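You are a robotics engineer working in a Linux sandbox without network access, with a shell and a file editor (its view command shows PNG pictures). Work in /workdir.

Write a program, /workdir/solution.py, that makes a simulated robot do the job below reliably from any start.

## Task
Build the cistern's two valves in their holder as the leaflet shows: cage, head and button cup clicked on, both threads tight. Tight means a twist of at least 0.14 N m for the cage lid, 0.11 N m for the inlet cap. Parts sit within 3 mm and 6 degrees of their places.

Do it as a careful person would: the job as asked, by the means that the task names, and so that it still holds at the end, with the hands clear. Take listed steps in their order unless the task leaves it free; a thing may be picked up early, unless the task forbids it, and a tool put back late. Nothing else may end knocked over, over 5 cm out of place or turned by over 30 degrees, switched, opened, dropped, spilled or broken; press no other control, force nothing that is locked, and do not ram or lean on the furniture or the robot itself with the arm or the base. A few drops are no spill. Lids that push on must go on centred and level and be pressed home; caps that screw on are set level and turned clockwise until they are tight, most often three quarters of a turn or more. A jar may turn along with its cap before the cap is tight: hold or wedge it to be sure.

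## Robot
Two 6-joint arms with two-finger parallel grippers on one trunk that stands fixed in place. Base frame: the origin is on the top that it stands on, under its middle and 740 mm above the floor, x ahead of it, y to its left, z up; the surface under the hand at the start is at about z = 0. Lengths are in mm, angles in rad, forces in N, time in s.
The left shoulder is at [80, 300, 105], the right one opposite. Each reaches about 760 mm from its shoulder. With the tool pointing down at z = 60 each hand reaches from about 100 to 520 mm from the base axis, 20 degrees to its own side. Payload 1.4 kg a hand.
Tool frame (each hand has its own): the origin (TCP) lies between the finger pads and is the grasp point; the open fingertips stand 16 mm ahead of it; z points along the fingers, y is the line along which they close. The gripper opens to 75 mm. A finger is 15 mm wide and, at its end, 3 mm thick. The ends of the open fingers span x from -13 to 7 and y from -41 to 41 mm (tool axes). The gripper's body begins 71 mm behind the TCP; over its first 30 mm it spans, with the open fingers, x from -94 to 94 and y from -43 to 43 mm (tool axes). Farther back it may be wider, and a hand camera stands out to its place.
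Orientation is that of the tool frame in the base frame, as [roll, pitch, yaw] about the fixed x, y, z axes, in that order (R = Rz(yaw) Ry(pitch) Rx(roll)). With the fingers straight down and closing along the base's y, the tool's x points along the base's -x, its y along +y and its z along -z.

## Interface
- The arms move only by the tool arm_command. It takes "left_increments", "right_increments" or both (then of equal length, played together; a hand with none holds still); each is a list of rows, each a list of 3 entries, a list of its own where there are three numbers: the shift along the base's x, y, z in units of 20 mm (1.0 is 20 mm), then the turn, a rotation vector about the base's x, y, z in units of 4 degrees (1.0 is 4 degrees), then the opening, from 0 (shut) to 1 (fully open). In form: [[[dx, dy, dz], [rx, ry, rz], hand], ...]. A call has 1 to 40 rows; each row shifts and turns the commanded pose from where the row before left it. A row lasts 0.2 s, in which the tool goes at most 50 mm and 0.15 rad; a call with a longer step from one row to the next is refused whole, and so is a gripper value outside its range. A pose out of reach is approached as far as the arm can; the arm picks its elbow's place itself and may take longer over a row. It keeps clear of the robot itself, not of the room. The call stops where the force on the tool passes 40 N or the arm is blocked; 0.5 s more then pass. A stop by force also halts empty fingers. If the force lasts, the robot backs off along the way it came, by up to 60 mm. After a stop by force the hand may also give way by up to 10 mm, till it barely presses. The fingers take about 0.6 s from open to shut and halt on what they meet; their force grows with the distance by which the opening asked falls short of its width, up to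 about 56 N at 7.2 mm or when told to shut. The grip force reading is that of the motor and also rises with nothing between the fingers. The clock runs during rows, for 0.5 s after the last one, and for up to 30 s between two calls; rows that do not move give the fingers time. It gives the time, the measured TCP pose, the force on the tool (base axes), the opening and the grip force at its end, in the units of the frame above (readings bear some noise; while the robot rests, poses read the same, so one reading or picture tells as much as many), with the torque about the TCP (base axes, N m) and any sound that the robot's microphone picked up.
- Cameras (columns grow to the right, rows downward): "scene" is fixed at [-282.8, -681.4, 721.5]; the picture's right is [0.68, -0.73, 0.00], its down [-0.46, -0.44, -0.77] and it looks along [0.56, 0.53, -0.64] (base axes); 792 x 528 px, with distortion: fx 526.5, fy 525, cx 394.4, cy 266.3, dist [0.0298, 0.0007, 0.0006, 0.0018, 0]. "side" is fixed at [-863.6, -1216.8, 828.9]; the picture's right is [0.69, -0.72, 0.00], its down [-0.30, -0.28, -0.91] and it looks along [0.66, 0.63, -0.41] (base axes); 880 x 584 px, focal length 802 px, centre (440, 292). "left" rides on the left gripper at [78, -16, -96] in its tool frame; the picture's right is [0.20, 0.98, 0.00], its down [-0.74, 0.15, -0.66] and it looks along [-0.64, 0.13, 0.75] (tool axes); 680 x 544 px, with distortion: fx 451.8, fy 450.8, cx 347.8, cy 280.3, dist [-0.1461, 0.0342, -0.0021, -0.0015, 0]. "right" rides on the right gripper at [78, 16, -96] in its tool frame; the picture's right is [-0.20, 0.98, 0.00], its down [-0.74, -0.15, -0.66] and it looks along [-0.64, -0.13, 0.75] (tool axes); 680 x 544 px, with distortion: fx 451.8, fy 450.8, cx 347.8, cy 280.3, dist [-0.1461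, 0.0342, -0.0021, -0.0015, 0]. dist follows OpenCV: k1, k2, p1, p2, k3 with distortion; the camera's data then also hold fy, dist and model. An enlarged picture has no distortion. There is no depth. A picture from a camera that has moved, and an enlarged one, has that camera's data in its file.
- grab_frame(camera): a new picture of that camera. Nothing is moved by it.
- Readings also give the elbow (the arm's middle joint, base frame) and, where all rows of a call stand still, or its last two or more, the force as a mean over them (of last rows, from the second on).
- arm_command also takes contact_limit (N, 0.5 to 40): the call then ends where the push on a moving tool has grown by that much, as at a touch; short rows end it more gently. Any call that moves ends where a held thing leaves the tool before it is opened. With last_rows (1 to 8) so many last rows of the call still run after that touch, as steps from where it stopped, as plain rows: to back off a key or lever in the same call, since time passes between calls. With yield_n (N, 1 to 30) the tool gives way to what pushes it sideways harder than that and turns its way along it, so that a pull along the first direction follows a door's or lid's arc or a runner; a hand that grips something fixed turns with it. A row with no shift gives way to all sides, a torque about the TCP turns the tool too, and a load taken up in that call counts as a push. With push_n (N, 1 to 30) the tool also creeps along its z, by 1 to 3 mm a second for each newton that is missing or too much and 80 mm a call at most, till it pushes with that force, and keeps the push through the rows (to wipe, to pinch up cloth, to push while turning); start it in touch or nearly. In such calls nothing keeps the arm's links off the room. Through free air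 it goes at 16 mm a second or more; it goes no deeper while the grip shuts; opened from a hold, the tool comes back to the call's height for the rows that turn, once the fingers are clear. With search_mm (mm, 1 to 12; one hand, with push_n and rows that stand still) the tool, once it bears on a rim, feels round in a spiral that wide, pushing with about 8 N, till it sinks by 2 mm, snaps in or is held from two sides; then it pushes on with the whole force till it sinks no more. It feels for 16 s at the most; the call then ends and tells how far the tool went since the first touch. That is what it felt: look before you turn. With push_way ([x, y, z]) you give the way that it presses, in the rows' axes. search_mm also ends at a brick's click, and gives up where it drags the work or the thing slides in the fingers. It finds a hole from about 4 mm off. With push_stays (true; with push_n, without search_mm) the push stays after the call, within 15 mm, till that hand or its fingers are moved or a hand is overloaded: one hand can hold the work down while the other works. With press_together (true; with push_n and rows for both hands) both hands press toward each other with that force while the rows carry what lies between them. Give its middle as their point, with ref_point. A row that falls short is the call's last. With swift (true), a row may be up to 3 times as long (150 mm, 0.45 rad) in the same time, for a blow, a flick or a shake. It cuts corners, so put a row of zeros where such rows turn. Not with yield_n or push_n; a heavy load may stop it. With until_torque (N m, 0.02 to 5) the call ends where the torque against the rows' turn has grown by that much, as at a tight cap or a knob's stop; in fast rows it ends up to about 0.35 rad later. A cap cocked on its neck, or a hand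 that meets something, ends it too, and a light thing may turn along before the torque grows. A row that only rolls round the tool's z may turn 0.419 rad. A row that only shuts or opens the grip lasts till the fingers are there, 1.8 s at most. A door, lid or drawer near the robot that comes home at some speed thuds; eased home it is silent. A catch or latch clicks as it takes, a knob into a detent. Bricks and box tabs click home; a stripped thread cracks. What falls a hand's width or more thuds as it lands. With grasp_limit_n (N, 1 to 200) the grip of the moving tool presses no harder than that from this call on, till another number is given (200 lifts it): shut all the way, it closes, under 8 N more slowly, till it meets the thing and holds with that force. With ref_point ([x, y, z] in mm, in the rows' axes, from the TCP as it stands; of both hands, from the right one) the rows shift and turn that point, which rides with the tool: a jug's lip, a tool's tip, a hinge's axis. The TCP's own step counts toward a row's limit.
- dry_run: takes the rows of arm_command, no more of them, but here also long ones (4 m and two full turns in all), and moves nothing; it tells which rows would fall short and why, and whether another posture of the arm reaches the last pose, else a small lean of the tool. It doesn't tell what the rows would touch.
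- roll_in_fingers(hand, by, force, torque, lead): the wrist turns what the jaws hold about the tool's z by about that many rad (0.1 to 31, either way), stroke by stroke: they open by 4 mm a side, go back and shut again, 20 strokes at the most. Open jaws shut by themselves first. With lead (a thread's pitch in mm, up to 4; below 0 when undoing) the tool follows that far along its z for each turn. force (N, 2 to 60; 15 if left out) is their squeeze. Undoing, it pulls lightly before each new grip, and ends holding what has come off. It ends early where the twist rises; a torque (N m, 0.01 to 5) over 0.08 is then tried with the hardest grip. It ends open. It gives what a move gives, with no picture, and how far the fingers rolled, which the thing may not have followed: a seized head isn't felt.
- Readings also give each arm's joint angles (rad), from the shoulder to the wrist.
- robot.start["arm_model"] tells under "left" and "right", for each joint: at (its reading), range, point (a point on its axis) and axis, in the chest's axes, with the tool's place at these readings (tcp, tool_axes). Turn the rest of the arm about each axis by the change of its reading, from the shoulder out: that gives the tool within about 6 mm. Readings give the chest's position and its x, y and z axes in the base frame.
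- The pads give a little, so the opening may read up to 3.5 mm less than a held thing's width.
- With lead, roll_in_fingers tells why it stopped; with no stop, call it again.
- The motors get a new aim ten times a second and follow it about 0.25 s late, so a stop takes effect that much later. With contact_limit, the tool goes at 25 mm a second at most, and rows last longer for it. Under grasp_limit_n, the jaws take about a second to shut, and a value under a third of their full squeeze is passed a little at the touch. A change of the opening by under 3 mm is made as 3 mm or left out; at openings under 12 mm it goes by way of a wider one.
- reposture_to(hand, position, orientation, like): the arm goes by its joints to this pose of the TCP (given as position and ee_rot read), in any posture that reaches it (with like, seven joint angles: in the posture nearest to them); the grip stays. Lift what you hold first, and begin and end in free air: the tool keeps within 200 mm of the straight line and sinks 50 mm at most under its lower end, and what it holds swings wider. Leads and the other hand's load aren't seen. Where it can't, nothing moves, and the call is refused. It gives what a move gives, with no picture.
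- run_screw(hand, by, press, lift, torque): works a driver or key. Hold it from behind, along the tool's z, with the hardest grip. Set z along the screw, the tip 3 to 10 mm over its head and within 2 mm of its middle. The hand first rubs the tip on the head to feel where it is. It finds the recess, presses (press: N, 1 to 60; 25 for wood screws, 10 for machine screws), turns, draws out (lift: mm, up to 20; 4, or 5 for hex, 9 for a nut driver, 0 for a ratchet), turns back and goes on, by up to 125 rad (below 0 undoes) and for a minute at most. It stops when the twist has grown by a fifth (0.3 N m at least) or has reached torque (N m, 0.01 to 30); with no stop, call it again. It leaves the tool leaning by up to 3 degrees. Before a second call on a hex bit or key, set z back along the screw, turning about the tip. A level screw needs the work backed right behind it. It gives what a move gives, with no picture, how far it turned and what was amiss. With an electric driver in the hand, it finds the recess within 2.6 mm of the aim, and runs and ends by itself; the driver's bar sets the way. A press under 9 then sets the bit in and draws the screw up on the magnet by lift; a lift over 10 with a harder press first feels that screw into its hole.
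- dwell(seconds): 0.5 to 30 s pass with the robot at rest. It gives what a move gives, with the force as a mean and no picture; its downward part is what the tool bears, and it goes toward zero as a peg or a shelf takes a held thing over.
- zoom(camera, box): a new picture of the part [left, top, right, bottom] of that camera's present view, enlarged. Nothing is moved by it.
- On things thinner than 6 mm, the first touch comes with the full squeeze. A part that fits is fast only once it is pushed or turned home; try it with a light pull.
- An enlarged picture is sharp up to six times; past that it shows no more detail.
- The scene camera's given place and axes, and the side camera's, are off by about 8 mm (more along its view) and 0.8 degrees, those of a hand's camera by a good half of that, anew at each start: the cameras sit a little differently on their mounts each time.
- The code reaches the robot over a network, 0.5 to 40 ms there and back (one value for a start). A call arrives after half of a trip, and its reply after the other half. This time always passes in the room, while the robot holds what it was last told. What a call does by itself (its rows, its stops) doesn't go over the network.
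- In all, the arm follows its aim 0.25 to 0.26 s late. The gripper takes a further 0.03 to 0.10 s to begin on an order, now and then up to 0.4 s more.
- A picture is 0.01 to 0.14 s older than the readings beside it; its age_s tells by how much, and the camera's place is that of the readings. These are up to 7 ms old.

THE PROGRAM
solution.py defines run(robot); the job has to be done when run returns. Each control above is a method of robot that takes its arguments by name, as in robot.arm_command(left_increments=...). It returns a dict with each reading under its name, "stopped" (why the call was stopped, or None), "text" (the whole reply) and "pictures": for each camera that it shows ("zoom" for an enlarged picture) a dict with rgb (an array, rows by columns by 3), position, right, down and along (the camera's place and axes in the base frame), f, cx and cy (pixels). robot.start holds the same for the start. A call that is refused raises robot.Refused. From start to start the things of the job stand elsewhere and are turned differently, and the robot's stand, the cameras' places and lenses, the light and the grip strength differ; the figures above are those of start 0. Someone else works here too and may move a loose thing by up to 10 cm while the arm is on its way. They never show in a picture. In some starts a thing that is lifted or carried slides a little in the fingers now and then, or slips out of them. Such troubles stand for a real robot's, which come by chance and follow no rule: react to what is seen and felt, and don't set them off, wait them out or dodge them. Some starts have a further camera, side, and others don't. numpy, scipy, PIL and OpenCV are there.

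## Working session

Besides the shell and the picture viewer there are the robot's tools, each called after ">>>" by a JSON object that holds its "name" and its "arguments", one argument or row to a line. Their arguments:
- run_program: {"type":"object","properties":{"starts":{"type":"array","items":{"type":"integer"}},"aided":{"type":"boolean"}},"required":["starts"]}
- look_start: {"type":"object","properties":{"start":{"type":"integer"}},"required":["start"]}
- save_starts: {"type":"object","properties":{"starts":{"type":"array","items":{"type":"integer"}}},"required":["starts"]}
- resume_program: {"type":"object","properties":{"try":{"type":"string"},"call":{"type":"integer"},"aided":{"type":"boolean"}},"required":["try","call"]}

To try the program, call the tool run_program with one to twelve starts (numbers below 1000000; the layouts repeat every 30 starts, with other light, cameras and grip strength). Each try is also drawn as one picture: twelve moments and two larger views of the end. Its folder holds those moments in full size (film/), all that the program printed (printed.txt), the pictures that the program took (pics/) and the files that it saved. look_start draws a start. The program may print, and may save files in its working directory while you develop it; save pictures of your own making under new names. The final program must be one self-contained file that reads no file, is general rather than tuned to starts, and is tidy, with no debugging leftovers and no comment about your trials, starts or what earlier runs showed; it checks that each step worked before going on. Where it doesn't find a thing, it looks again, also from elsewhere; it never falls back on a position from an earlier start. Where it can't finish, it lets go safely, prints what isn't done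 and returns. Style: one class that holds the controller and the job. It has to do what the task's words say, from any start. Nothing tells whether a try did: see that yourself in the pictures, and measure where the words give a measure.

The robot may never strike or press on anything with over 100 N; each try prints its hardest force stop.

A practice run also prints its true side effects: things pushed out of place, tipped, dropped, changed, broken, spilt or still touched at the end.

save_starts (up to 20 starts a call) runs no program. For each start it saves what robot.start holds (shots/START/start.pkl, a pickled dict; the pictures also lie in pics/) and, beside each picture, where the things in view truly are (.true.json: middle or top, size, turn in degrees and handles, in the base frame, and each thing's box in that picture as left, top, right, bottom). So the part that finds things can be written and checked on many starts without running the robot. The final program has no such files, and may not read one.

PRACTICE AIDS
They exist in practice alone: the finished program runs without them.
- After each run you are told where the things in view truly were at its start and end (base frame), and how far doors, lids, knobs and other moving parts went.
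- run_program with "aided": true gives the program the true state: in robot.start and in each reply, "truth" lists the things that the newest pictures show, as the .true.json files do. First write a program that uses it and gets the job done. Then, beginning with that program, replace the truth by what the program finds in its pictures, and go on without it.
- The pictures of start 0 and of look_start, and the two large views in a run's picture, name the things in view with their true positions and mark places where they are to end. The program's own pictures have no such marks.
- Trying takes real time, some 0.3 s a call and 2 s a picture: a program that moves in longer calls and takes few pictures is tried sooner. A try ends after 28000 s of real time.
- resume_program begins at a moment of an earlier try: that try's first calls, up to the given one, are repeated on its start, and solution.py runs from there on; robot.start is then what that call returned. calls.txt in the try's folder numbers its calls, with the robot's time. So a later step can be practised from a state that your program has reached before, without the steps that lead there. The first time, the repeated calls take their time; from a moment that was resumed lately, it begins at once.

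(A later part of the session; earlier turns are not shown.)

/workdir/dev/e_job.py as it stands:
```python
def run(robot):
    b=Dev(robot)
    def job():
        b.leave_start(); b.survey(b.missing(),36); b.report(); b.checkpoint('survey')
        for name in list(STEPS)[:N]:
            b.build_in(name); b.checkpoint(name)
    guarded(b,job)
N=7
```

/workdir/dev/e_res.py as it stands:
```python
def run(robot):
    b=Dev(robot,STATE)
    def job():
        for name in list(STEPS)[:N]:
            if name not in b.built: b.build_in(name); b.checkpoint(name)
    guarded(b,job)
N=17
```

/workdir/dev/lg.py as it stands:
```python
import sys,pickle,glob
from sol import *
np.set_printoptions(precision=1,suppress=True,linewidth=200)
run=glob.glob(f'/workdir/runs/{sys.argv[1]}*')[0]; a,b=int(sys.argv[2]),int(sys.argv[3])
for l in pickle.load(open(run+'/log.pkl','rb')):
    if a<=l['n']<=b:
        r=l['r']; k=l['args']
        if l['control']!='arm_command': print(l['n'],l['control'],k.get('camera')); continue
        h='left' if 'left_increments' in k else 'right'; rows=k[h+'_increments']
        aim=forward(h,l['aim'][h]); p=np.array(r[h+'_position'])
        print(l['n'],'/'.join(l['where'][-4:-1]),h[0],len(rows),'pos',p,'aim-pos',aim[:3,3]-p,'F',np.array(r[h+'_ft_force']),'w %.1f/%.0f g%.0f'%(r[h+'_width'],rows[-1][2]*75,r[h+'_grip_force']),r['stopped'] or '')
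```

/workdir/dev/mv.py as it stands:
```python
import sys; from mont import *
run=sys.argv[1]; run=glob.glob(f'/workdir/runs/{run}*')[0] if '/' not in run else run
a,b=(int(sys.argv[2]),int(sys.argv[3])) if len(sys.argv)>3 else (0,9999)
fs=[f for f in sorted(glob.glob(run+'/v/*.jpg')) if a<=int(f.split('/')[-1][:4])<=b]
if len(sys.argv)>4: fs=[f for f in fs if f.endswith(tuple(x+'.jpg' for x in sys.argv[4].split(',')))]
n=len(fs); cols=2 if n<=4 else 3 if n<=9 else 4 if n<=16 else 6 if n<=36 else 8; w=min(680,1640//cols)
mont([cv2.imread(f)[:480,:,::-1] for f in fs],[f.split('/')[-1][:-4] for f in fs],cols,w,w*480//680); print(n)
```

>>> {"name": "run_program", "arguments": {
  "starts": [0,3,4,5,7,8]
}}

```text
start 0: the program ran to its end; ended at 352 s after 325 calls; force stops 0; side effects: none; picture: runs/044_start0/film.png
truly, at the start (base frame, mm): large gasket middle [198.0, -135.0, 6.0], turned -62.0 degrees; valve seat middle [247.0, 14.0, 77.0], turned 14.0 degrees; flush seal middle [334.0, 36.0, 8.0], turned -93.0 degrees; lift tube middle [415.0, 126.0, 43.0], turned 67.0 degrees; flush float middle [440.0, 231.0, 18.0], turned -125.0 degrees; full flush ring middle [247.0, 126.0, 11.0], turned -36.0 degrees; half flush stud middle [319.0, 87.0, 16.0], turned 14.0 degrees; inlet riser middle [446.0, -315.0, 16.0], turned 94.0 degrees; inlet float middle [281.0, -268.0, 24.0], turned -86.0 degrees; inlet diaphragm middle [326.0, -367.0, 14.0], turned 156.0 degrees; valve cage middle [550.0, 87.0, 60.0], turned -113.0 degrees; cage lid middle [147.0, 3.0, 14.0], turned -155.0 degrees; button cup middle [182.0, 286.0, 14.0], turned 56.0 degrees; inlet head middle [468.0, -180.0, 19.0], turned 122.0 degrees; inlet cap middle [181.0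, -568.0, 15.0], turned 107.0 degrees; riser holder middle [420.0, -385.0, 13.0], turned -90.0 degrees
truly, at the end (base frame, mm): large gasket middle [390.0, -106.0, 46.0], turned -17.0 degrees; valve seat middle [390.0, -105.0, 95.0], turned 1.0 degrees; flush seal middle [389.0, -106.0, 77.0], turned -119.0 degrees; lift tube middle [389.0, -105.0, 128.0], turned 27.0 degrees; flush float middle [440.0, 231.0, 18.0], turned -125.0 degrees; full flush ring middle [247.0, 126.0, 11.0], turned -36.0 degrees; half flush stud middle [319.0, 87.0, 16.0], turned 14.0 degrees; small gasket middle [390.0, -240.0, 45.0], turned 93.0 degrees; inlet riser middle [390.0, -240.0, 114.0], turned -89.0 degrees; height ring middle [390.0, -240.0, 112.0], turned 113.0 degrees; inlet float middle [281.0, -268.0, 24.0], turned -86.0 degrees; inlet diaphragm middle [326.0, -367.0, 14.0], turned 156.0 degrees; valve cage middle [550.0, 87.0, 60.0], turned -113.0 degrees; cage lid middle [147.0, 3.0, 14.0], turned -155.0 degrees; button cup middle [182.0, 286.0, 14.0], turned 56.0 degrees; inlet head middle [468.0, -180.0, 19.0], turned 122.0 degrees

start 3: the program ran to its end; ended at 476 s after 347 calls; force stops 0; side effects: none; picture: runs/044_start3/film.png
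truly, at the start (base frame, mm): large gasket middle [295.0, -40.0, 6.0], turned 132.0 degrees; valve seat middle [543.0, 148.0, 77.0], turned 83.0 degrees; flush seal middle [168.0, -253.0, 8.0], turned -92.0 degrees; lift tube middle [239.0, -250.0, 43.0], turned -3.0 degrees; flush float middle [86.0, -6.0, 18.0], turned 170.0 degrees; full flush ring middle [105.0, -88.0, 11.0], turned 76.0 degrees; half flush stud middle [269.0, 259.0, 16.0], turned -83.0 degrees; small gasket middle [230.0, -184.0, 5.0], turned 126.0 degrees; inlet riser middle [268.0, -463.0, 16.0], turned 145.0 degrees; height ring middle [204.0, -25.0, 7.0], turned 171.0 degrees; inlet float middle [180.0, -566.0, 24.0], turned 122.0 degrees; inlet diaphragm middle [388.0, -539.0, 14.0], turned 10.0 degrees; valve cage middle [368.0, 229.0, 28.0], turned -173.0 degrees; cage lid middle [385.0, 121.0, 14.0], turned -143.0 degrees; button cup middle [285.0, 104.0, 14.0], turned -107.0 degrees; inlet head middle [150.0, -450.0, 19.0], turned -175.0 degrees
truly, at the end (base frame, mm): large gasket middle [389.0, -155.0, 46.0], turned 122.0 degrees; valve seat middle [390.0, -155.0, 95.0], turned 92.0 degrees; flush seal middle [391.0, -155.0, 77.0], turned -68.0 degrees; lift tube middle [390.0, -155.0, 128.0], turned 11.0 degrees; flush float middle [86.0, -6.0, 18.0], turned 170.0 degrees; half flush stud middle [269.0, 259.0, 16.0], turned -83.0 degrees; small gasket middle [391.0, -290.0, 45.0], turned 133.0 degrees; inlet riser middle [390.0, -290.0, 114.0], turned -91.0 degrees; height ring middle [390.0, -291.0, 112.0], turned 32.0 degrees; inlet float middle [180.0, -566.0, 24.0], turned 122.0 degrees; inlet diaphragm middle [388.0, -539.0, 14.0], turned 10.0 degrees; valve cage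 middle [368.0, 229.0, 28.0], turned -173.0 degrees; cage lid middle [385.0, 121.0, 14.0], turned -143.0 degrees; button cup middle [285.0, 104.0, 14.0], turned -107.0 degrees; inlet head middle [150.0, -450.0, 19.0], turned -175.0 degrees; inlet cap middle [462.0, -607.0, 15.0], turned 111.0 degrees

start 4: the program ran to its end; ended at 351 s after 299 calls; force stops 0; side effects: none; picture: runs/044_start4/film.png
truly, at the start (base frame, mm): large gasket middle [212.0, 576.0, 6.0], turned 11.0 degrees; valve seat middle [540.0, 519.0, 77.0], turned 18.0 degrees; flush seal middle [247.0, 148.0, 8.0], turned 154.0 degrees; lift tube middle [477.0, 267.0, 43.0], turned 103.0 degrees; flush float middle [103.0, 453.0, 18.0], turned -133.0 degrees; full flush ring middle [295.0, 689.0, 11.0], turned -129.0 degrees; half flush stud middle [58.0, 595.0, 16.0], turned 113.0 degrees; small gasket middle [200.0, 355.0, 5.0], turned -61.0 degrees; inlet riser middle [262.0, 289.0, 16.0], turned 27.0 degrees; height ring middle [168.0, 167.0, 7.0], turned 31.0 degrees; inlet float middle [386.0, -22.0, 24.0], turned 98.0 degrees; inlet diaphragm middle [178.0, 82.0, 14.0], turned -26.0 degrees; valve cage middle [355.0, 589.0, 28.0], turned 162.0 degrees; cage lid middle [577.0, 698.0, 14.0], turned -132.0 degrees; button cup middle [260.0, 441.0, 14.0], turned 35.0 degrees; inlet head middle [283.0, 50.0, 19.0], turned -54.0 degrees
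truly, at the end (base frame, mm): large gasket middle [390.0, 345.0, 46.0], turned -5.0 degrees; valve seat middle [390.0, 345.0, 95.0], turned 0.0 degrees; flush seal middle [390.0, 345.0, 166.0], turned 167.0 degrees; lift tube middle [477.0, 267.0, 43.0], turned 103.0 degrees; flush float middle [103.0, 453.0, 18.0], turned -133.0 degrees; full flush ring middle [295.0, 689.0, 11.0], turned -129.0 degrees; half flush stud middle [58.0, 595.0, 16.0], turned 113.0 degrees; small gasket middle [390.0, 209.0, 45.0], turned -117.0 degrees; inlet riser middle [390.0, 210.0, 114.0], turned 1.0 degrees; height ring middle [390.0, 210.0, 112.0], turned 112.0 degrees; inlet float middle [386.0, -22.0, 24.0], turned 98.0 degrees; inlet diaphragm middle [178.0, 82.0, 14.0], turned -26.0 degrees; valve cage middle [355.0, 589.0, 28.0], turned 162.0 degrees; cage lid middle [577.0, 698.0, 14.0], turned -132.0 degrees; button cup middle [260.0, 441.0, 14.0], turned 35.0 degrees; inlet head middle [283.0, 50.0, 19.0], turned -54.0 degrees
Setback('flush seal')

start 5: the program ran to its end; ended at 4 s after 3 calls; force stops 0; side effects: none; picture: runs/044_start5/film.png
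truly, at the start (base frame, mm): large gasket middle [127.0, 203.0, 6.0], turned 131.0 degrees; valve seat middle [458.0, 235.0, 77.0], turned 177.0 degrees; flush seal middle [246.0, 305.0, 8.0], turned -21.0 degrees; lift tube middle [420.0, 408.0, 43.0], turned 17.0 degrees; flush float middle [156.0, 390.0, 18.0], turned 114.0 degrees; full flush ring middle [331.0, 406.0, 11.0], turned 125.0 degrees; half flush stud middle [198.0, 130.0, 16.0], turned -129.0 degrees; small gasket middle [163.0, 58.0, 5.0], turned -1.0 degrees; inlet riser middle [416.0, -321.0, 16.0], turned 84.0 degrees; height ring middle [197.0, -249.0, 7.0], turned 97.0 degrees; inlet float middle [113.0, -115.0, 24.0], turned -32.0 degrees; inlet diaphragm middle [250.0, -45.0, 14.0], turned 94.0 degrees; valve cage middle [335.0, 541.0, 28.0], turned 0.0 degrees; cage lid middle [558.0, 491.0, 14.0], turned 162.0 degrees; button cup middle [590.0, 360.0, 14.0], turned 75.0 degrees; inlet head middle [326.0, -171.0, 19.0], turned -167.0 degrees
truly, at the end (base frame, mm): large gasket middle [127.0, 203.0, 6.0], turned 131.0 degrees; valve seat middle [458.0, 235.0, 77.0], turned 177.0 degrees; flush seal middle [246.0, 305.0, 8.0], turned -21.0 degrees; lift tube middle [420.0, 408.0, 43.0], turned 17.0 degrees; flush float middle [156.0, 390.0, 18.0], turned 114.0 degrees; full flush ring middle [331.0, 406.0, 11.0], turned 125.0 degrees; half flush stud middle [198.0, 130.0, 16.0], turned -129.0 degrees; small gasket middle [163.0, 58.0, 5.0], turned -1.0 degrees; inlet riser middle [416.0, -321.0, 16.0], turned 84.0 degrees; height ring middle [197.0, -249.0, 7.0], turned 97.0 degrees; inlet float middle [113.0, -115.0, 24.0], turned -32.0 degrees; inlet diaphragm middle [250.0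, -45.0, 14.0], turned 94.0 degrees; valve cage middle [335.0, 541.0, 28.0], turned 0.0 degrees; cage lid middle [558.0, 491.0, 14.0], turned 162.0 degrees; button cup middle [590.0, 360.0, 14.0], turned 75.0 degrees; inlet head middle [326.0, -171.0, 19.0], turned -167.0 degrees
Stop('the arm cannot get there')

start 7: the program ran to its end; ended at 511 s after 390 calls; force stops 1, the hardest at 40 N; side effects: none; picture: runs/044_start7/film.png
truly, at the start (base frame, mm): large gasket middle [226.0, -100.0, 6.0], turned 43.0 degrees; valve seat middle [61.0, -86.0, 77.0], turned -2.0 degrees; flush seal middle [178.0, -276.0, 8.0], turned -164.0 degrees; lift tube middle [276.0, 52.0, 43.0], turned -175.0 degrees; flush float middle [170.0, -372.0, 18.0], turned 111.0 degrees; full flush ring middle [263.0, -302.0, 11.0], turned -80.0 degrees; half flush stud middle [158.0, -23.0, 16.0], turned 6.0 degrees; small gasket middle [257.0, -420.0, 5.0], turned 167.0 degrees; inlet riser middle [401.0, -594.0, 16.0], turned -112.0 degrees; height ring middle [515.0, -284.0, 7.0], turned -99.0 degrees; inlet float middle [155.0, -664.0, 24.0], turned 45.0 degrees; inlet diaphragm middle [340.0, -497.0, 14.0], turned -129.0 degrees; valve cage middle [380.0, 15.0, 28.0], turned 107.0 degrees; cage lid middle [551.0, -4.0, 14.0], turned -113.0 degrees; button cup middle [144.0, -191.0, 14.0], turned 143.0 degrees; inlet head middle [92.0, -482.0, 19.0], turned 96.0 degrees
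truly, at the end (base frame, mm): large gasket middle [390.0, -255.0, 46.0], turned 44.0 degrees; valve seat middle [391.0, -254.0, 95.0], turned 90.0 degrees; flush seal middle [386.0, -259.0, 172.0], turned -141.0 degrees; lift tube middle [276.0, 52.0, 43.0], turned -175.0 degrees; flush float middle [170.0, -372.0, 18.0], turned 111.0 degrees; full flush ring middle [263.0, -302.0, 11.0], turned -80.0 degrees; half flush stud middle [158.0, -23.0, 16.0], turned 6.0 degrees; small gasket middle [391.0, -390.0, 45.0], turned 146.0 degrees; inlet riser middle [390.0, -392.0, 114.0], turned 178.0 degrees; height ring middle [390.0, -392.0, 112.0], turned -50.0 degrees; inlet float middle [155.0, -664.0, 24.0], turned 45.0 degrees; inlet diaphragm middle [340.0, -497.0, 14.0], turned -129.0 degrees; valve cage middle [380.0, 15.0, 28.0], turned 107.0 degrees; cage lid middle [551.0, -4.0, 14.0], turned -113.0 degrees; button cup middle [144.0, -191.0, 14.0], turned 143.0 degrees; inlet head middle [92.0, -482.0, 19.0], turned 96.0 degrees
Setback('flush seal')

start 8: the program ran to its end; ended at 472 s after 443 calls; force stops 0; side effects: none; picture: runs/044_start8/film.png
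truly, at the start (base frame, mm): large gasket middle [72.0, 116.0, 6.0], turned 91.0 degrees; valve seat middle [380.0, 146.0, 77.0], turned -8.0 degrees; flush seal middle [276.0, -197.0, 8.0], turned -103.0 degrees; lift tube middle [266.0, -90.0, 43.0], turned 165.0 degrees; flush float middle [136.0, -87.0, 18.0], turned 169.0 degrees; full flush ring middle [230.0, 97.0, 11.0], turned -141.0 degrees; half flush stud middle [296.0, 145.0, 16.0], turned 152.0 degrees; small gasket middle [257.0, -340.0, 5.0], turned 24.0 degrees; inlet riser middle [424.0, -533.0, 16.0], turned 88.0 degrees; height ring middle [495.0, -255.0, 7.0], turned -133.0 degrees; inlet float middle [173.0, -293.0, 24.0], turned -136.0 degrees; inlet diaphragm middle [256.0, -446.0, 14.0], turned 83.0 degrees; valve cage middle [557.0, 86.0, 28.0], turned 111.0 degrees; cage lid middle [323.0, 51.0, 14.0], turned -116.0 degrees; button cup middle [204.0, -175.0, 14.0], turned 102.0 degrees; inlet head middle [221.0, -504.0, 19.0], turned -167.0 degrees
truly, at the end (base frame, mm): large gasket middle [390.0, -155.0, 46.0], turned 0.0 degrees; valve seat middle [390.0, -155.0, 95.0], turned -90.0 degrees; flush seal middle [390.0, -155.0, 157.0], turned -122.0 degrees; lift tube middle [266.0, -90.0, 43.0], turned 165.0 degrees; flush float middle [136.0, -87.0, 18.0], turned 169.0 degrees; full flush ring middle [230.0, 97.0, 11.0], turned -141.0 degrees; half flush stud middle [296.0, 145.0, 16.0], turned 152.0 degrees; small gasket middle [390.0, -290.0, 45.0], turned 27.0 degrees; inlet riser middle [390.0, -291.0, 114.0], turned -1.0 degrees; height ring middle [390.0, -291.0, 112.0], turned 147.0 degrees; inlet float middle [173.0, -293.0, 24.0], turned -136.0 degrees; inlet diaphragm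 middle [256.0, -446.0, 14.0], turned 83.0 degrees; valve cage middle [557.0, 86.0, 28.0], turned 111.0 degrees; cage lid middle [323.0, 51.0, 14.0], turned -116.0 degrees; button cup middle [204.0, -175.0, 14.0], turned 102.0 degrees; inlet head middle [221.0, -504.0, 19.0], turned -167.0 degrees
Setback('flush seal')
```

```bash
cd /workdir; cat > dev/sm.sh <<'EOF'
#!/bin/bash
# sm.sh RUN: short summary of all starts of a run
for d in /workdir/runs/$1*; do echo "== $(basename $d): $(grep CHECKPOINT $d/out.txt | grep -v thread | awk '{printf "%s:%s ", $1, $(NF-2)}')"; grep -E "SETBACK|forget|Error|Setback|TEXT|NOT DONE" $d/out.txt | cut -c1-${2:-150} | head -${3:-12}; grep -o "MISSING.*leaflet" $d/out.txt | grep -v '\[\]'; done
EOF
chmod +x dev/sm.sh; dev/sm.sh 044
```

```text
== 044_start0: 26:survey 52:gasket 78:gasket 154:riser 202:seat 241:ring 290:seal 325:tube 
== 044_start3: 50:survey 77:gasket 102:gasket 141:riser 199:seat 230:ring 306:seal 347:tube 
141 SETBACK valve seat there is no free path
311 forget lift tube
311 SETBACK lift tube it does not look as expected
== 044_start4: 24:survey 52:gasket 78:gasket 121:riser 156:seat 192:ring 
18 forget inlet riser
83 forget inlet riser
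83 SETBACK inlet riser it is no longer where it was
227 SETBACK flush seal it is not right down
248 SETBACK flush seal it is not right down
264 SETBACK flush seal it is not right down
282 SETBACK flush seal it is not right down
299 SETBACK flush seal it is not right down
299 Setback('flush seal')
== 044_start5: 
2 TEXT left hand out of reach, approached as far as the arm can: row 5 (row 5: joint 4 at its end (1 is at the shoulder); short by 25.0 mm and 0.105 r
== 044_start7: 26:survey 52:gasket 75:gasket 139:riser 203:seat 236:ring 
317 TEXT stopped in row 3 (right hand): the force on the tool passed its limit at 40 N (the readings are from after the stop); the commanded pose is n
318 SETBACK flush seal stopped in row 3 (right hand): the force on the tool passed its limit at 40 N (the readings are from after the stop); the comma
330 SETBACK flush seal it is not on its place
350 SETBACK flush seal it is nowhere to be seen
370 SETBACK flush seal it is nowhere to be seen
390 SETBACK flush seal it is nowhere to be seen
390 Setback('flush seal')
== 044_start8: 20:survey 47:gasket 71:gasket 269:riser 307:seat 341:ring 
207 SETBACK inlet riser it does not go on
262 TEXT stopped in row 3 (left hand): the arm was blocked; the commanded pose is now the measured one
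380 SETBACK flush seal it is not right down
397 SETBACK flush seal it is not right down
412 SETBACK flush seal it is not right down
427 SETBACK flush seal it is not right down
443 SETBACK flush seal it is not right down
443 Setback('flush seal')
```

```bash
cd /workdir; for s in 4 7 8 0; do echo == $s; sed -n '/plan flush seal/,$p' runs/044_start$s/out.txt | head -27 | cut -c1-110; done
```

```text
== 4
192 plan flush seal cost 2.5 left h12 t45 open 43 rest None
203 gripped 16.80 18.60 15.70
205  held l 0.85 dg 0.6d 0.6 
208  held l 0.84 rz 0.79 dg 0.7d 1.4 off 0.6d -0.0 -0.5 127.7
211  held l 0.83 rz 0.82 dg 0.3d 0.7 off 0.5d -0.1 -0.5 106.3
212   lower 0 [ -0.6   0.3 100.8] 16.80
213   lower 0 [ 0.7 -0.3 98.7] 16.80
214   lower 0 [ 3.1 -0.6 98.9] 16.80
215   lower 4 [ 0.1 -1.5 97.6] 18.00
222   lower 0 [ 7.5  1.2 89.6] 24.00
223 down 90.04 0.00
227 check 0.84 0.87
227   off deg[-0.1 -0.8  0. ] mm[ 0.4  0.2 89.2]
227 SETBACK flush seal it is not right down
227 plan flush seal cost 1.4 left h12 t55 open 43 rest None
235 gripped 18.30 18.60 11.10
243   lower 0 [ 7.4  1.5 90.3] 23.40
244 down 92.45 0.00
248 check 0.84 0.85
248   off deg[-0.3 -0.6 -0. ] mm[ 0.4  0.3 89.1]
248 SETBACK flush seal it is not right down
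248 plan flush seal cost 1.9 left h12 t55 open 43 rest None
254 gripped 18.30 18.60 13.50
259   lower 0 [ 6.3 -2.1 90.3] 23.40
260 down 91.61 0.00
264 check 0.82 0.84
264   off deg[ 0.6 -1.9  0. ] mm[ 0.9  0.8 88.7]
== 7
236 plan flush seal cost 5.6 left h12 t35 open 43 rest (array([270., -60.]), array([0., 0., 1.]))
250 gripped 12.80 18.60 12.50
252  held l 0.82 dg 0.3d 1.3 
257  held l 0.81 dg 0.5d 0.2 
262 plan flush seal cost 2.3 right h12 t45 open 43 rest None
276 gripped 12.50 18.60 15.90
278  held r 0.73 dg 0.5d 1.0 
281  held r 0.81 lz 0.75 dg 0.5d 0.2 off 0.9d -0.6 -2.6 127.5
285  held r 0.82 lz 0.72 dg 0.3d 0.3 off 0.4d -0.2 -0.3 105.9
286   lower 0 [  0.5  -0.5 102.3] 12.30
287   lower 0 [  3.1   0.2 100.5] 11.90
288   lower 0 [  3.8   0.4 100.6] 11.90
289   lower 4 [  1.4   0.3 100.2] 11.90
290   lower 8 [ 0.8 -1.  98.1] 13.60
291   lower 0 [  4.6   1.2 100.8] 11.90
292   lower 4 [  1.   -0.8 100. ] 11.90
293   lower 8 [ 0.9 -1.4 98.7] 12.10
298   lower 0 [  0.4  -1.9 101.1] 11.70
299   lower 0 [  2.7   0.7 100.3] 11.70
300   lower 4 [ 0.9 -0.7 99.3] 11.70
301   lower 8 [ 1.  -0.6 98.8] 12.30
304   lower 0 [  1.8  -0.5 101.1] 11.90
305   lower 0 [  3.    1.2 100.5] 11.90
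306   lower 4 [ 0.9 -0.1 99.7] 12.30
307   lower 8 [ 0.4 -1.1 98.6] 12.30
311   lower 0 [  0.8   1.  100.8] 11.90
312   lower 0 [  1.5   0.6 100.3] 11.90
== 8
341 plan flush seal cost 2.9 right h12 t45 open 43 rest None
350 gripped 11.60 18.60 18.00
352  held r 0.79 dg 0.7d 0.9 
355  held r 0.80 lz 0.76 dg 0.4d 0.6 off 0.4d -2.7 -2.8 128.0
359  held r 0.80 lz 0.79 dg 0.3d 0.1 off 0.1d 0.1 -1.2 105.2
364  held r 0.76 lz 0.77 dg 0.1d 0.1 off 0.2d 0.4 -0.3 105.2
365   lower 0 [ 0.2  0.1 99.7] 11.60
366   lower 0 [ 1.5  1.4 97.6] 11.60
367   lower 0 [ 0.5  1.  97. ] 12.00
368   lower 4 [-0.8  0.5 96.5] 12.00
375   lower 0 [ 4.3  4.7 80.1] 23.60
376 down 80.94 0.00
380 check 0.81 0.83
380   off deg[1.9 1.5 0. ] mm[ 0.2  0.3 80.2]
380 SETBACK flush seal it is not right down
380 plan flush seal cost 2.8 right h12 t45 open 43 rest None
387 gripped 17.60 18.60 11.30
392   lower 0 [-4.4  6.9 80.6] 23.60
393 down 81.69 0.00
397 check 0.78 0.82
397   off deg[ 0.8 -1.5  0. ] mm[ 0.6  0.1 80. ]
397 SETBACK flush seal it is not right down
397 plan flush seal cost 2.8 right h12 t45 open 43 rest None
403 gripped 18.00 18.60 11.40
407   lower 0 [-5.2  7.2 80.5] 24.00
408 down 83.07 0.00
412 check 0.79 0.81
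== 0
241 plan flush seal cost 2.4 right h12 t45 open 43 rest None
248 gripped 13.20 18.60 9.30
250  held r 0.86 dg 0.3d 0.7 
256  held r 0.83 lz 0.76 dg 0.5d 0.3 off 0.5d -2.0 1.3 127.6
260  held r 0.86 lz 0.81 dg 0.3d 0.8 off 0.5d -0.8 -0.2 105.4
261   lower 0 [ -0.4   0.3 100.9] 13.50
262   lower 0 [ 0.2  1.7 98.9] 14.80
263   lower 0 [ 1.7  0.6 98.6] 14.80
264   lower 4 [-0.7  1.1 97.3] 14.80
272   lower 0 [ 1.   0.5 93.1] 24.00
273   lower 4 [-0.3  0.2 92.4] 24.00
274   lower 8 [-1.6  0.3 91. ] 24.00
275   lower 12 [-2.9  0.3 89.7] 24.00
276   lower 16 [-2.8 -0.6 87.7] 24.00
277   lower 15.01 [-2.  -0.4 73.4] 24.00
278   lower 15.34 [-2.3 -0.8 57.7] 24.00
279   lower 14.99 [-2.2 -1.1 44. ] 24.00
280   lower 15.66 [-2.3 -1.3 29.3] 24.00
281   lower 15.82 [-2.4 -1.3 14. ] 24.00
282   lower 15.65 [-2.6 -1.3 -0.9] 24.00
283   press 20.22 -5.66 [-0.1  0.3 19.6]
284   press 24.22 -11.60 [ 0.3  0.4 22.6]
286 down 2.42 0.00
290 check 0.82 0.86
290   off deg[-0.2 -0.3  0. ] mm[ 0.2 -1.2 -0.5]
290 CHECKPOINT flush seal t318 c35
290 plan lift tube cost 0.5 right h39 t45 open 46 rest None
```

```bash
cd /workdir; sed -n '/^312 /,$p' runs/044_start7/out.txt | head -12 | cut -c1-150; cd dev; python lg.py 044_start7 312 320 | cut -c1-170; sed -n '/CHECKPOINT small gasket/,/CHECKPOINT inlet riser/p' ../runs/044_start8/out.txt | grep -v "lower [04]" | cut -c1-110 | head -60; python mv.py 044_start8 95 130
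```

```text
312   lower 0 [  1.5   0.6 100.3] 11.90
313   lower 4 [-3.8 -2.1 97.5] 12.10
314   lower 0 [ 1.3  0.7 99.6] 11.90
315   lower 4 [-3.8 -2.8 96.7] 11.90
317 TEXT stopped in row 3 (right hand): the force on the tool passed its limit at 40 N (the readings are from after the stop); the commanded pose is n
318 SETBACK flush seal stopped in row 3 (right hand): the force on the tool passed its limit at 40 N (the readings are from after the stop); the comma
322 check 0.22 0.39
330 check 0.20 0.36
330 SETBACK flush seal it is not on its place
350 SETBACK flush seal it is nowhere to be seen
370 SETBACK flush seal it is nowhere to be seen
390 SETBACK flush seal it is nowhere to be seen
312 lower/carry_to/glide r 1 pos [ 386.9 -259.4  185. ] aim-pos [-2.9 -0.4 -4.6] F [ 0.5 -0.4  1.1] w 11.9/0 g12 
313 lower/bear_on/press r 2 pos [ 383.  -263.1  182.5] aim-pos [ -8.5   0.2 -12. ] F [ 2.7 -1.7  5.6] w 12.1/0 g13 
314 lower/carry_to/glide r 2 pos [ 386.7 -259.4  184.3] aim-pos [-2.8  0.8 -5.6] F [ 0.3 -0.2  2.6] w 11.9/0 g12 
315 lower/bear_on/press r 2 pos [ 383.2 -263.7  181.7] aim-pos [ -8.7   0.8 -11.9] F [3.  1.  3.9] w 11.9/0 g12 
316 push_down/bear_on/press r 4 pos [ 381.3 -264.7  176.6] aim-pos [-22.7  -3.8 -31.8] F [ 0.2 -1.9 10. ] w 12.8/0 g9 
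317 push_down/bear_on/press r 3 pos [ 384.  -263.9  179. ] aim-pos [-37.7  -7.6 -51.6] F [-1.1 -1.  -0.1] w 11.9/0 g14 stopped in row 3 (right hand): the force on the too
318 reposture_to None
319 release/let_go/set_opening r 2 pos [ 384.4 -264.2  179.5] aim-pos [-0.4  0.3 -0.5] F [-0.2 -0.5  0.3] w 29.7/30 g0 
320 release/let_go/glide r 5 pos [ 357.3 -291.8  216.8] aim-pos [-0.7  0.4  3.5] F [ 0.   1.2 -1.9] w 29.7/30 g0 
71 CHECKPOINT small gasket t103 c15
71 plan inlet riser cost 6.1 right h70 t120 open 50 rest (array([182., 192.]), array([ 0.7,  0.7, -0.1]))
80 gripped 24.80 26.20 37.30
82  held r 0.70 dg 2.2d 1.0 
88  held r 0.64 dg 0.2d 0.2 
93 plan inlet riser cost 2.7 left h138 t90 open 45 rest None
102 gripped 20.00 21.00 36.60
104  held l 0.91 dg 0.2d 0.5 
108  held l 0.79 rz 0.80 dg 2.4d 1.5 off 1.2d 0.3 0.5 51.0
114  held l 0.80 rz 0.80 dg 0.6d 0.3 off 0.5d 2.2 -0.9 34.3
121  held l 0.80 rz 0.79 dg 0.2d 0.4 off 0.2d 1.3 -1.7 36.0
125  held l 0.82 rz 0.80 dg 0.0d 0.1 off 0.3d 1.2 -1.0 35.5
133  held l 0.82 rz 0.81 dg 0.3d 0.5 off 0.4d 1.9 -1.1 29.4
141  held l 0.82 rz 0.81 dg 0.7d 1.6 off 0.2d 1.8 -1.0 29.4
149  held l 0.83 rz 0.82 dg 0.6d 1.4 off 0.3d 2.0 -0.8 28.9
159  held l 0.78 rz 0.81 dg 2.9d 5.5 off 0.3d 2.1 -1.3 38.3
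167  held l 0.78 rz 0.81 dg 1.0d 0.1 off 0.2d 2.0 -0.7 34.0
171  held l 0.82 rz 0.81 dg 0.1d 0.2 off 0.2d 1.3 -0.8 34.8
179  held l 0.82 rz 0.81 dg 0.3d 0.2 off 0.2d 1.5 -2.0 36.1
187  held l 0.86 rz 0.82 dg 0.6d 1.0 off 0.2d 0.6 -2.4 30.7
195  held l 0.88 rz 0.81 dg 0.8d 1.9 off 0.3d 1.0 -1.4 29.7
203  held l 0.88 rz 0.82 dg 0.7d 2.0 off 0.4d 1.3 -0.7 29.0
207 SETBACK inlet riser it does not go on
210  held l 0.83 dg 3.0d 7.6 
216  held l 0.80 rz 0.80 dg 0.2d 0.3 off 2.8d -0.6 4.1 35.6
224  held l 0.83 rz 0.77 dg 0.7d 0.5 off 0.8d 1.1 0.5 31.6
231  held l 0.83 rz 0.79 dg 0.4d 0.1 off 0.1d 1.6 -1.1 35.8
234  held l 0.85 rz 0.78 dg 0.3d 0.4 off 0.2d 0.7 -0.8 36.3
242  held l 0.87 rz 0.76 dg 1.2d 0.6 off 0.4d 1.9 -1.3 29.5
250  held l 0.77 rz 0.78 dg 1.2d 1.6 off 0.3d 0.7 -1.7 29.8
258  held l 0.79 rz 0.80 dg 0.8d 0.9 off 1.3d 0.5 1.6 19.6
261   press 4.50 -2.75 [-0.6 -0.1  6.1]
262 TEXT stopped in row 3 (left hand): the arm was blocked; the commanded pose is now the measured one
265 down 1.24 0.00
269 check 0.49 0.85
269   off deg[0.1 0.6 0. ] mm[-1.2  0.1  0.8]
269 CHECKPOINT inlet riser t278 c28
12
```

View /workdir/pics/m1.png

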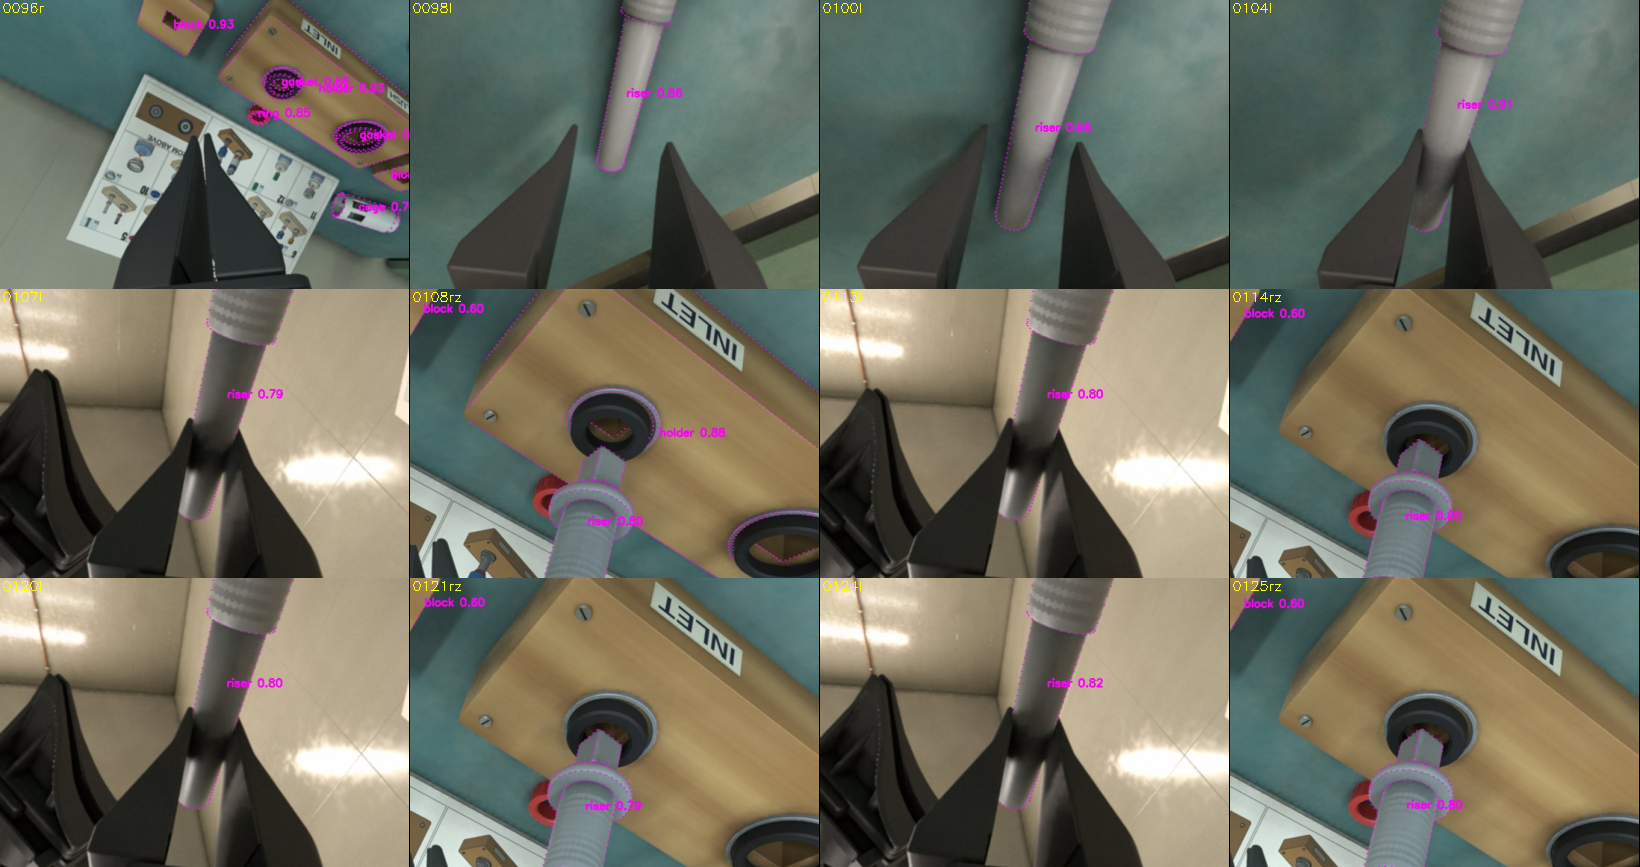

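```bash
cd /workdir; wc -l src/*.py dev/harness.py dev/e_job.py dev/e_res.py
```

```text
   308 src/1_base.py
   370 src/2_shapes.py
   205 src/3_more.py
   199 src/4_core.py
   512 src/5_see.py
   145 src/6_plan.py
   406 src/7_act.py
    57 dev/harness.py
     8 dev/e_job.py
     7 dev/e_res.py
  2217 total
```

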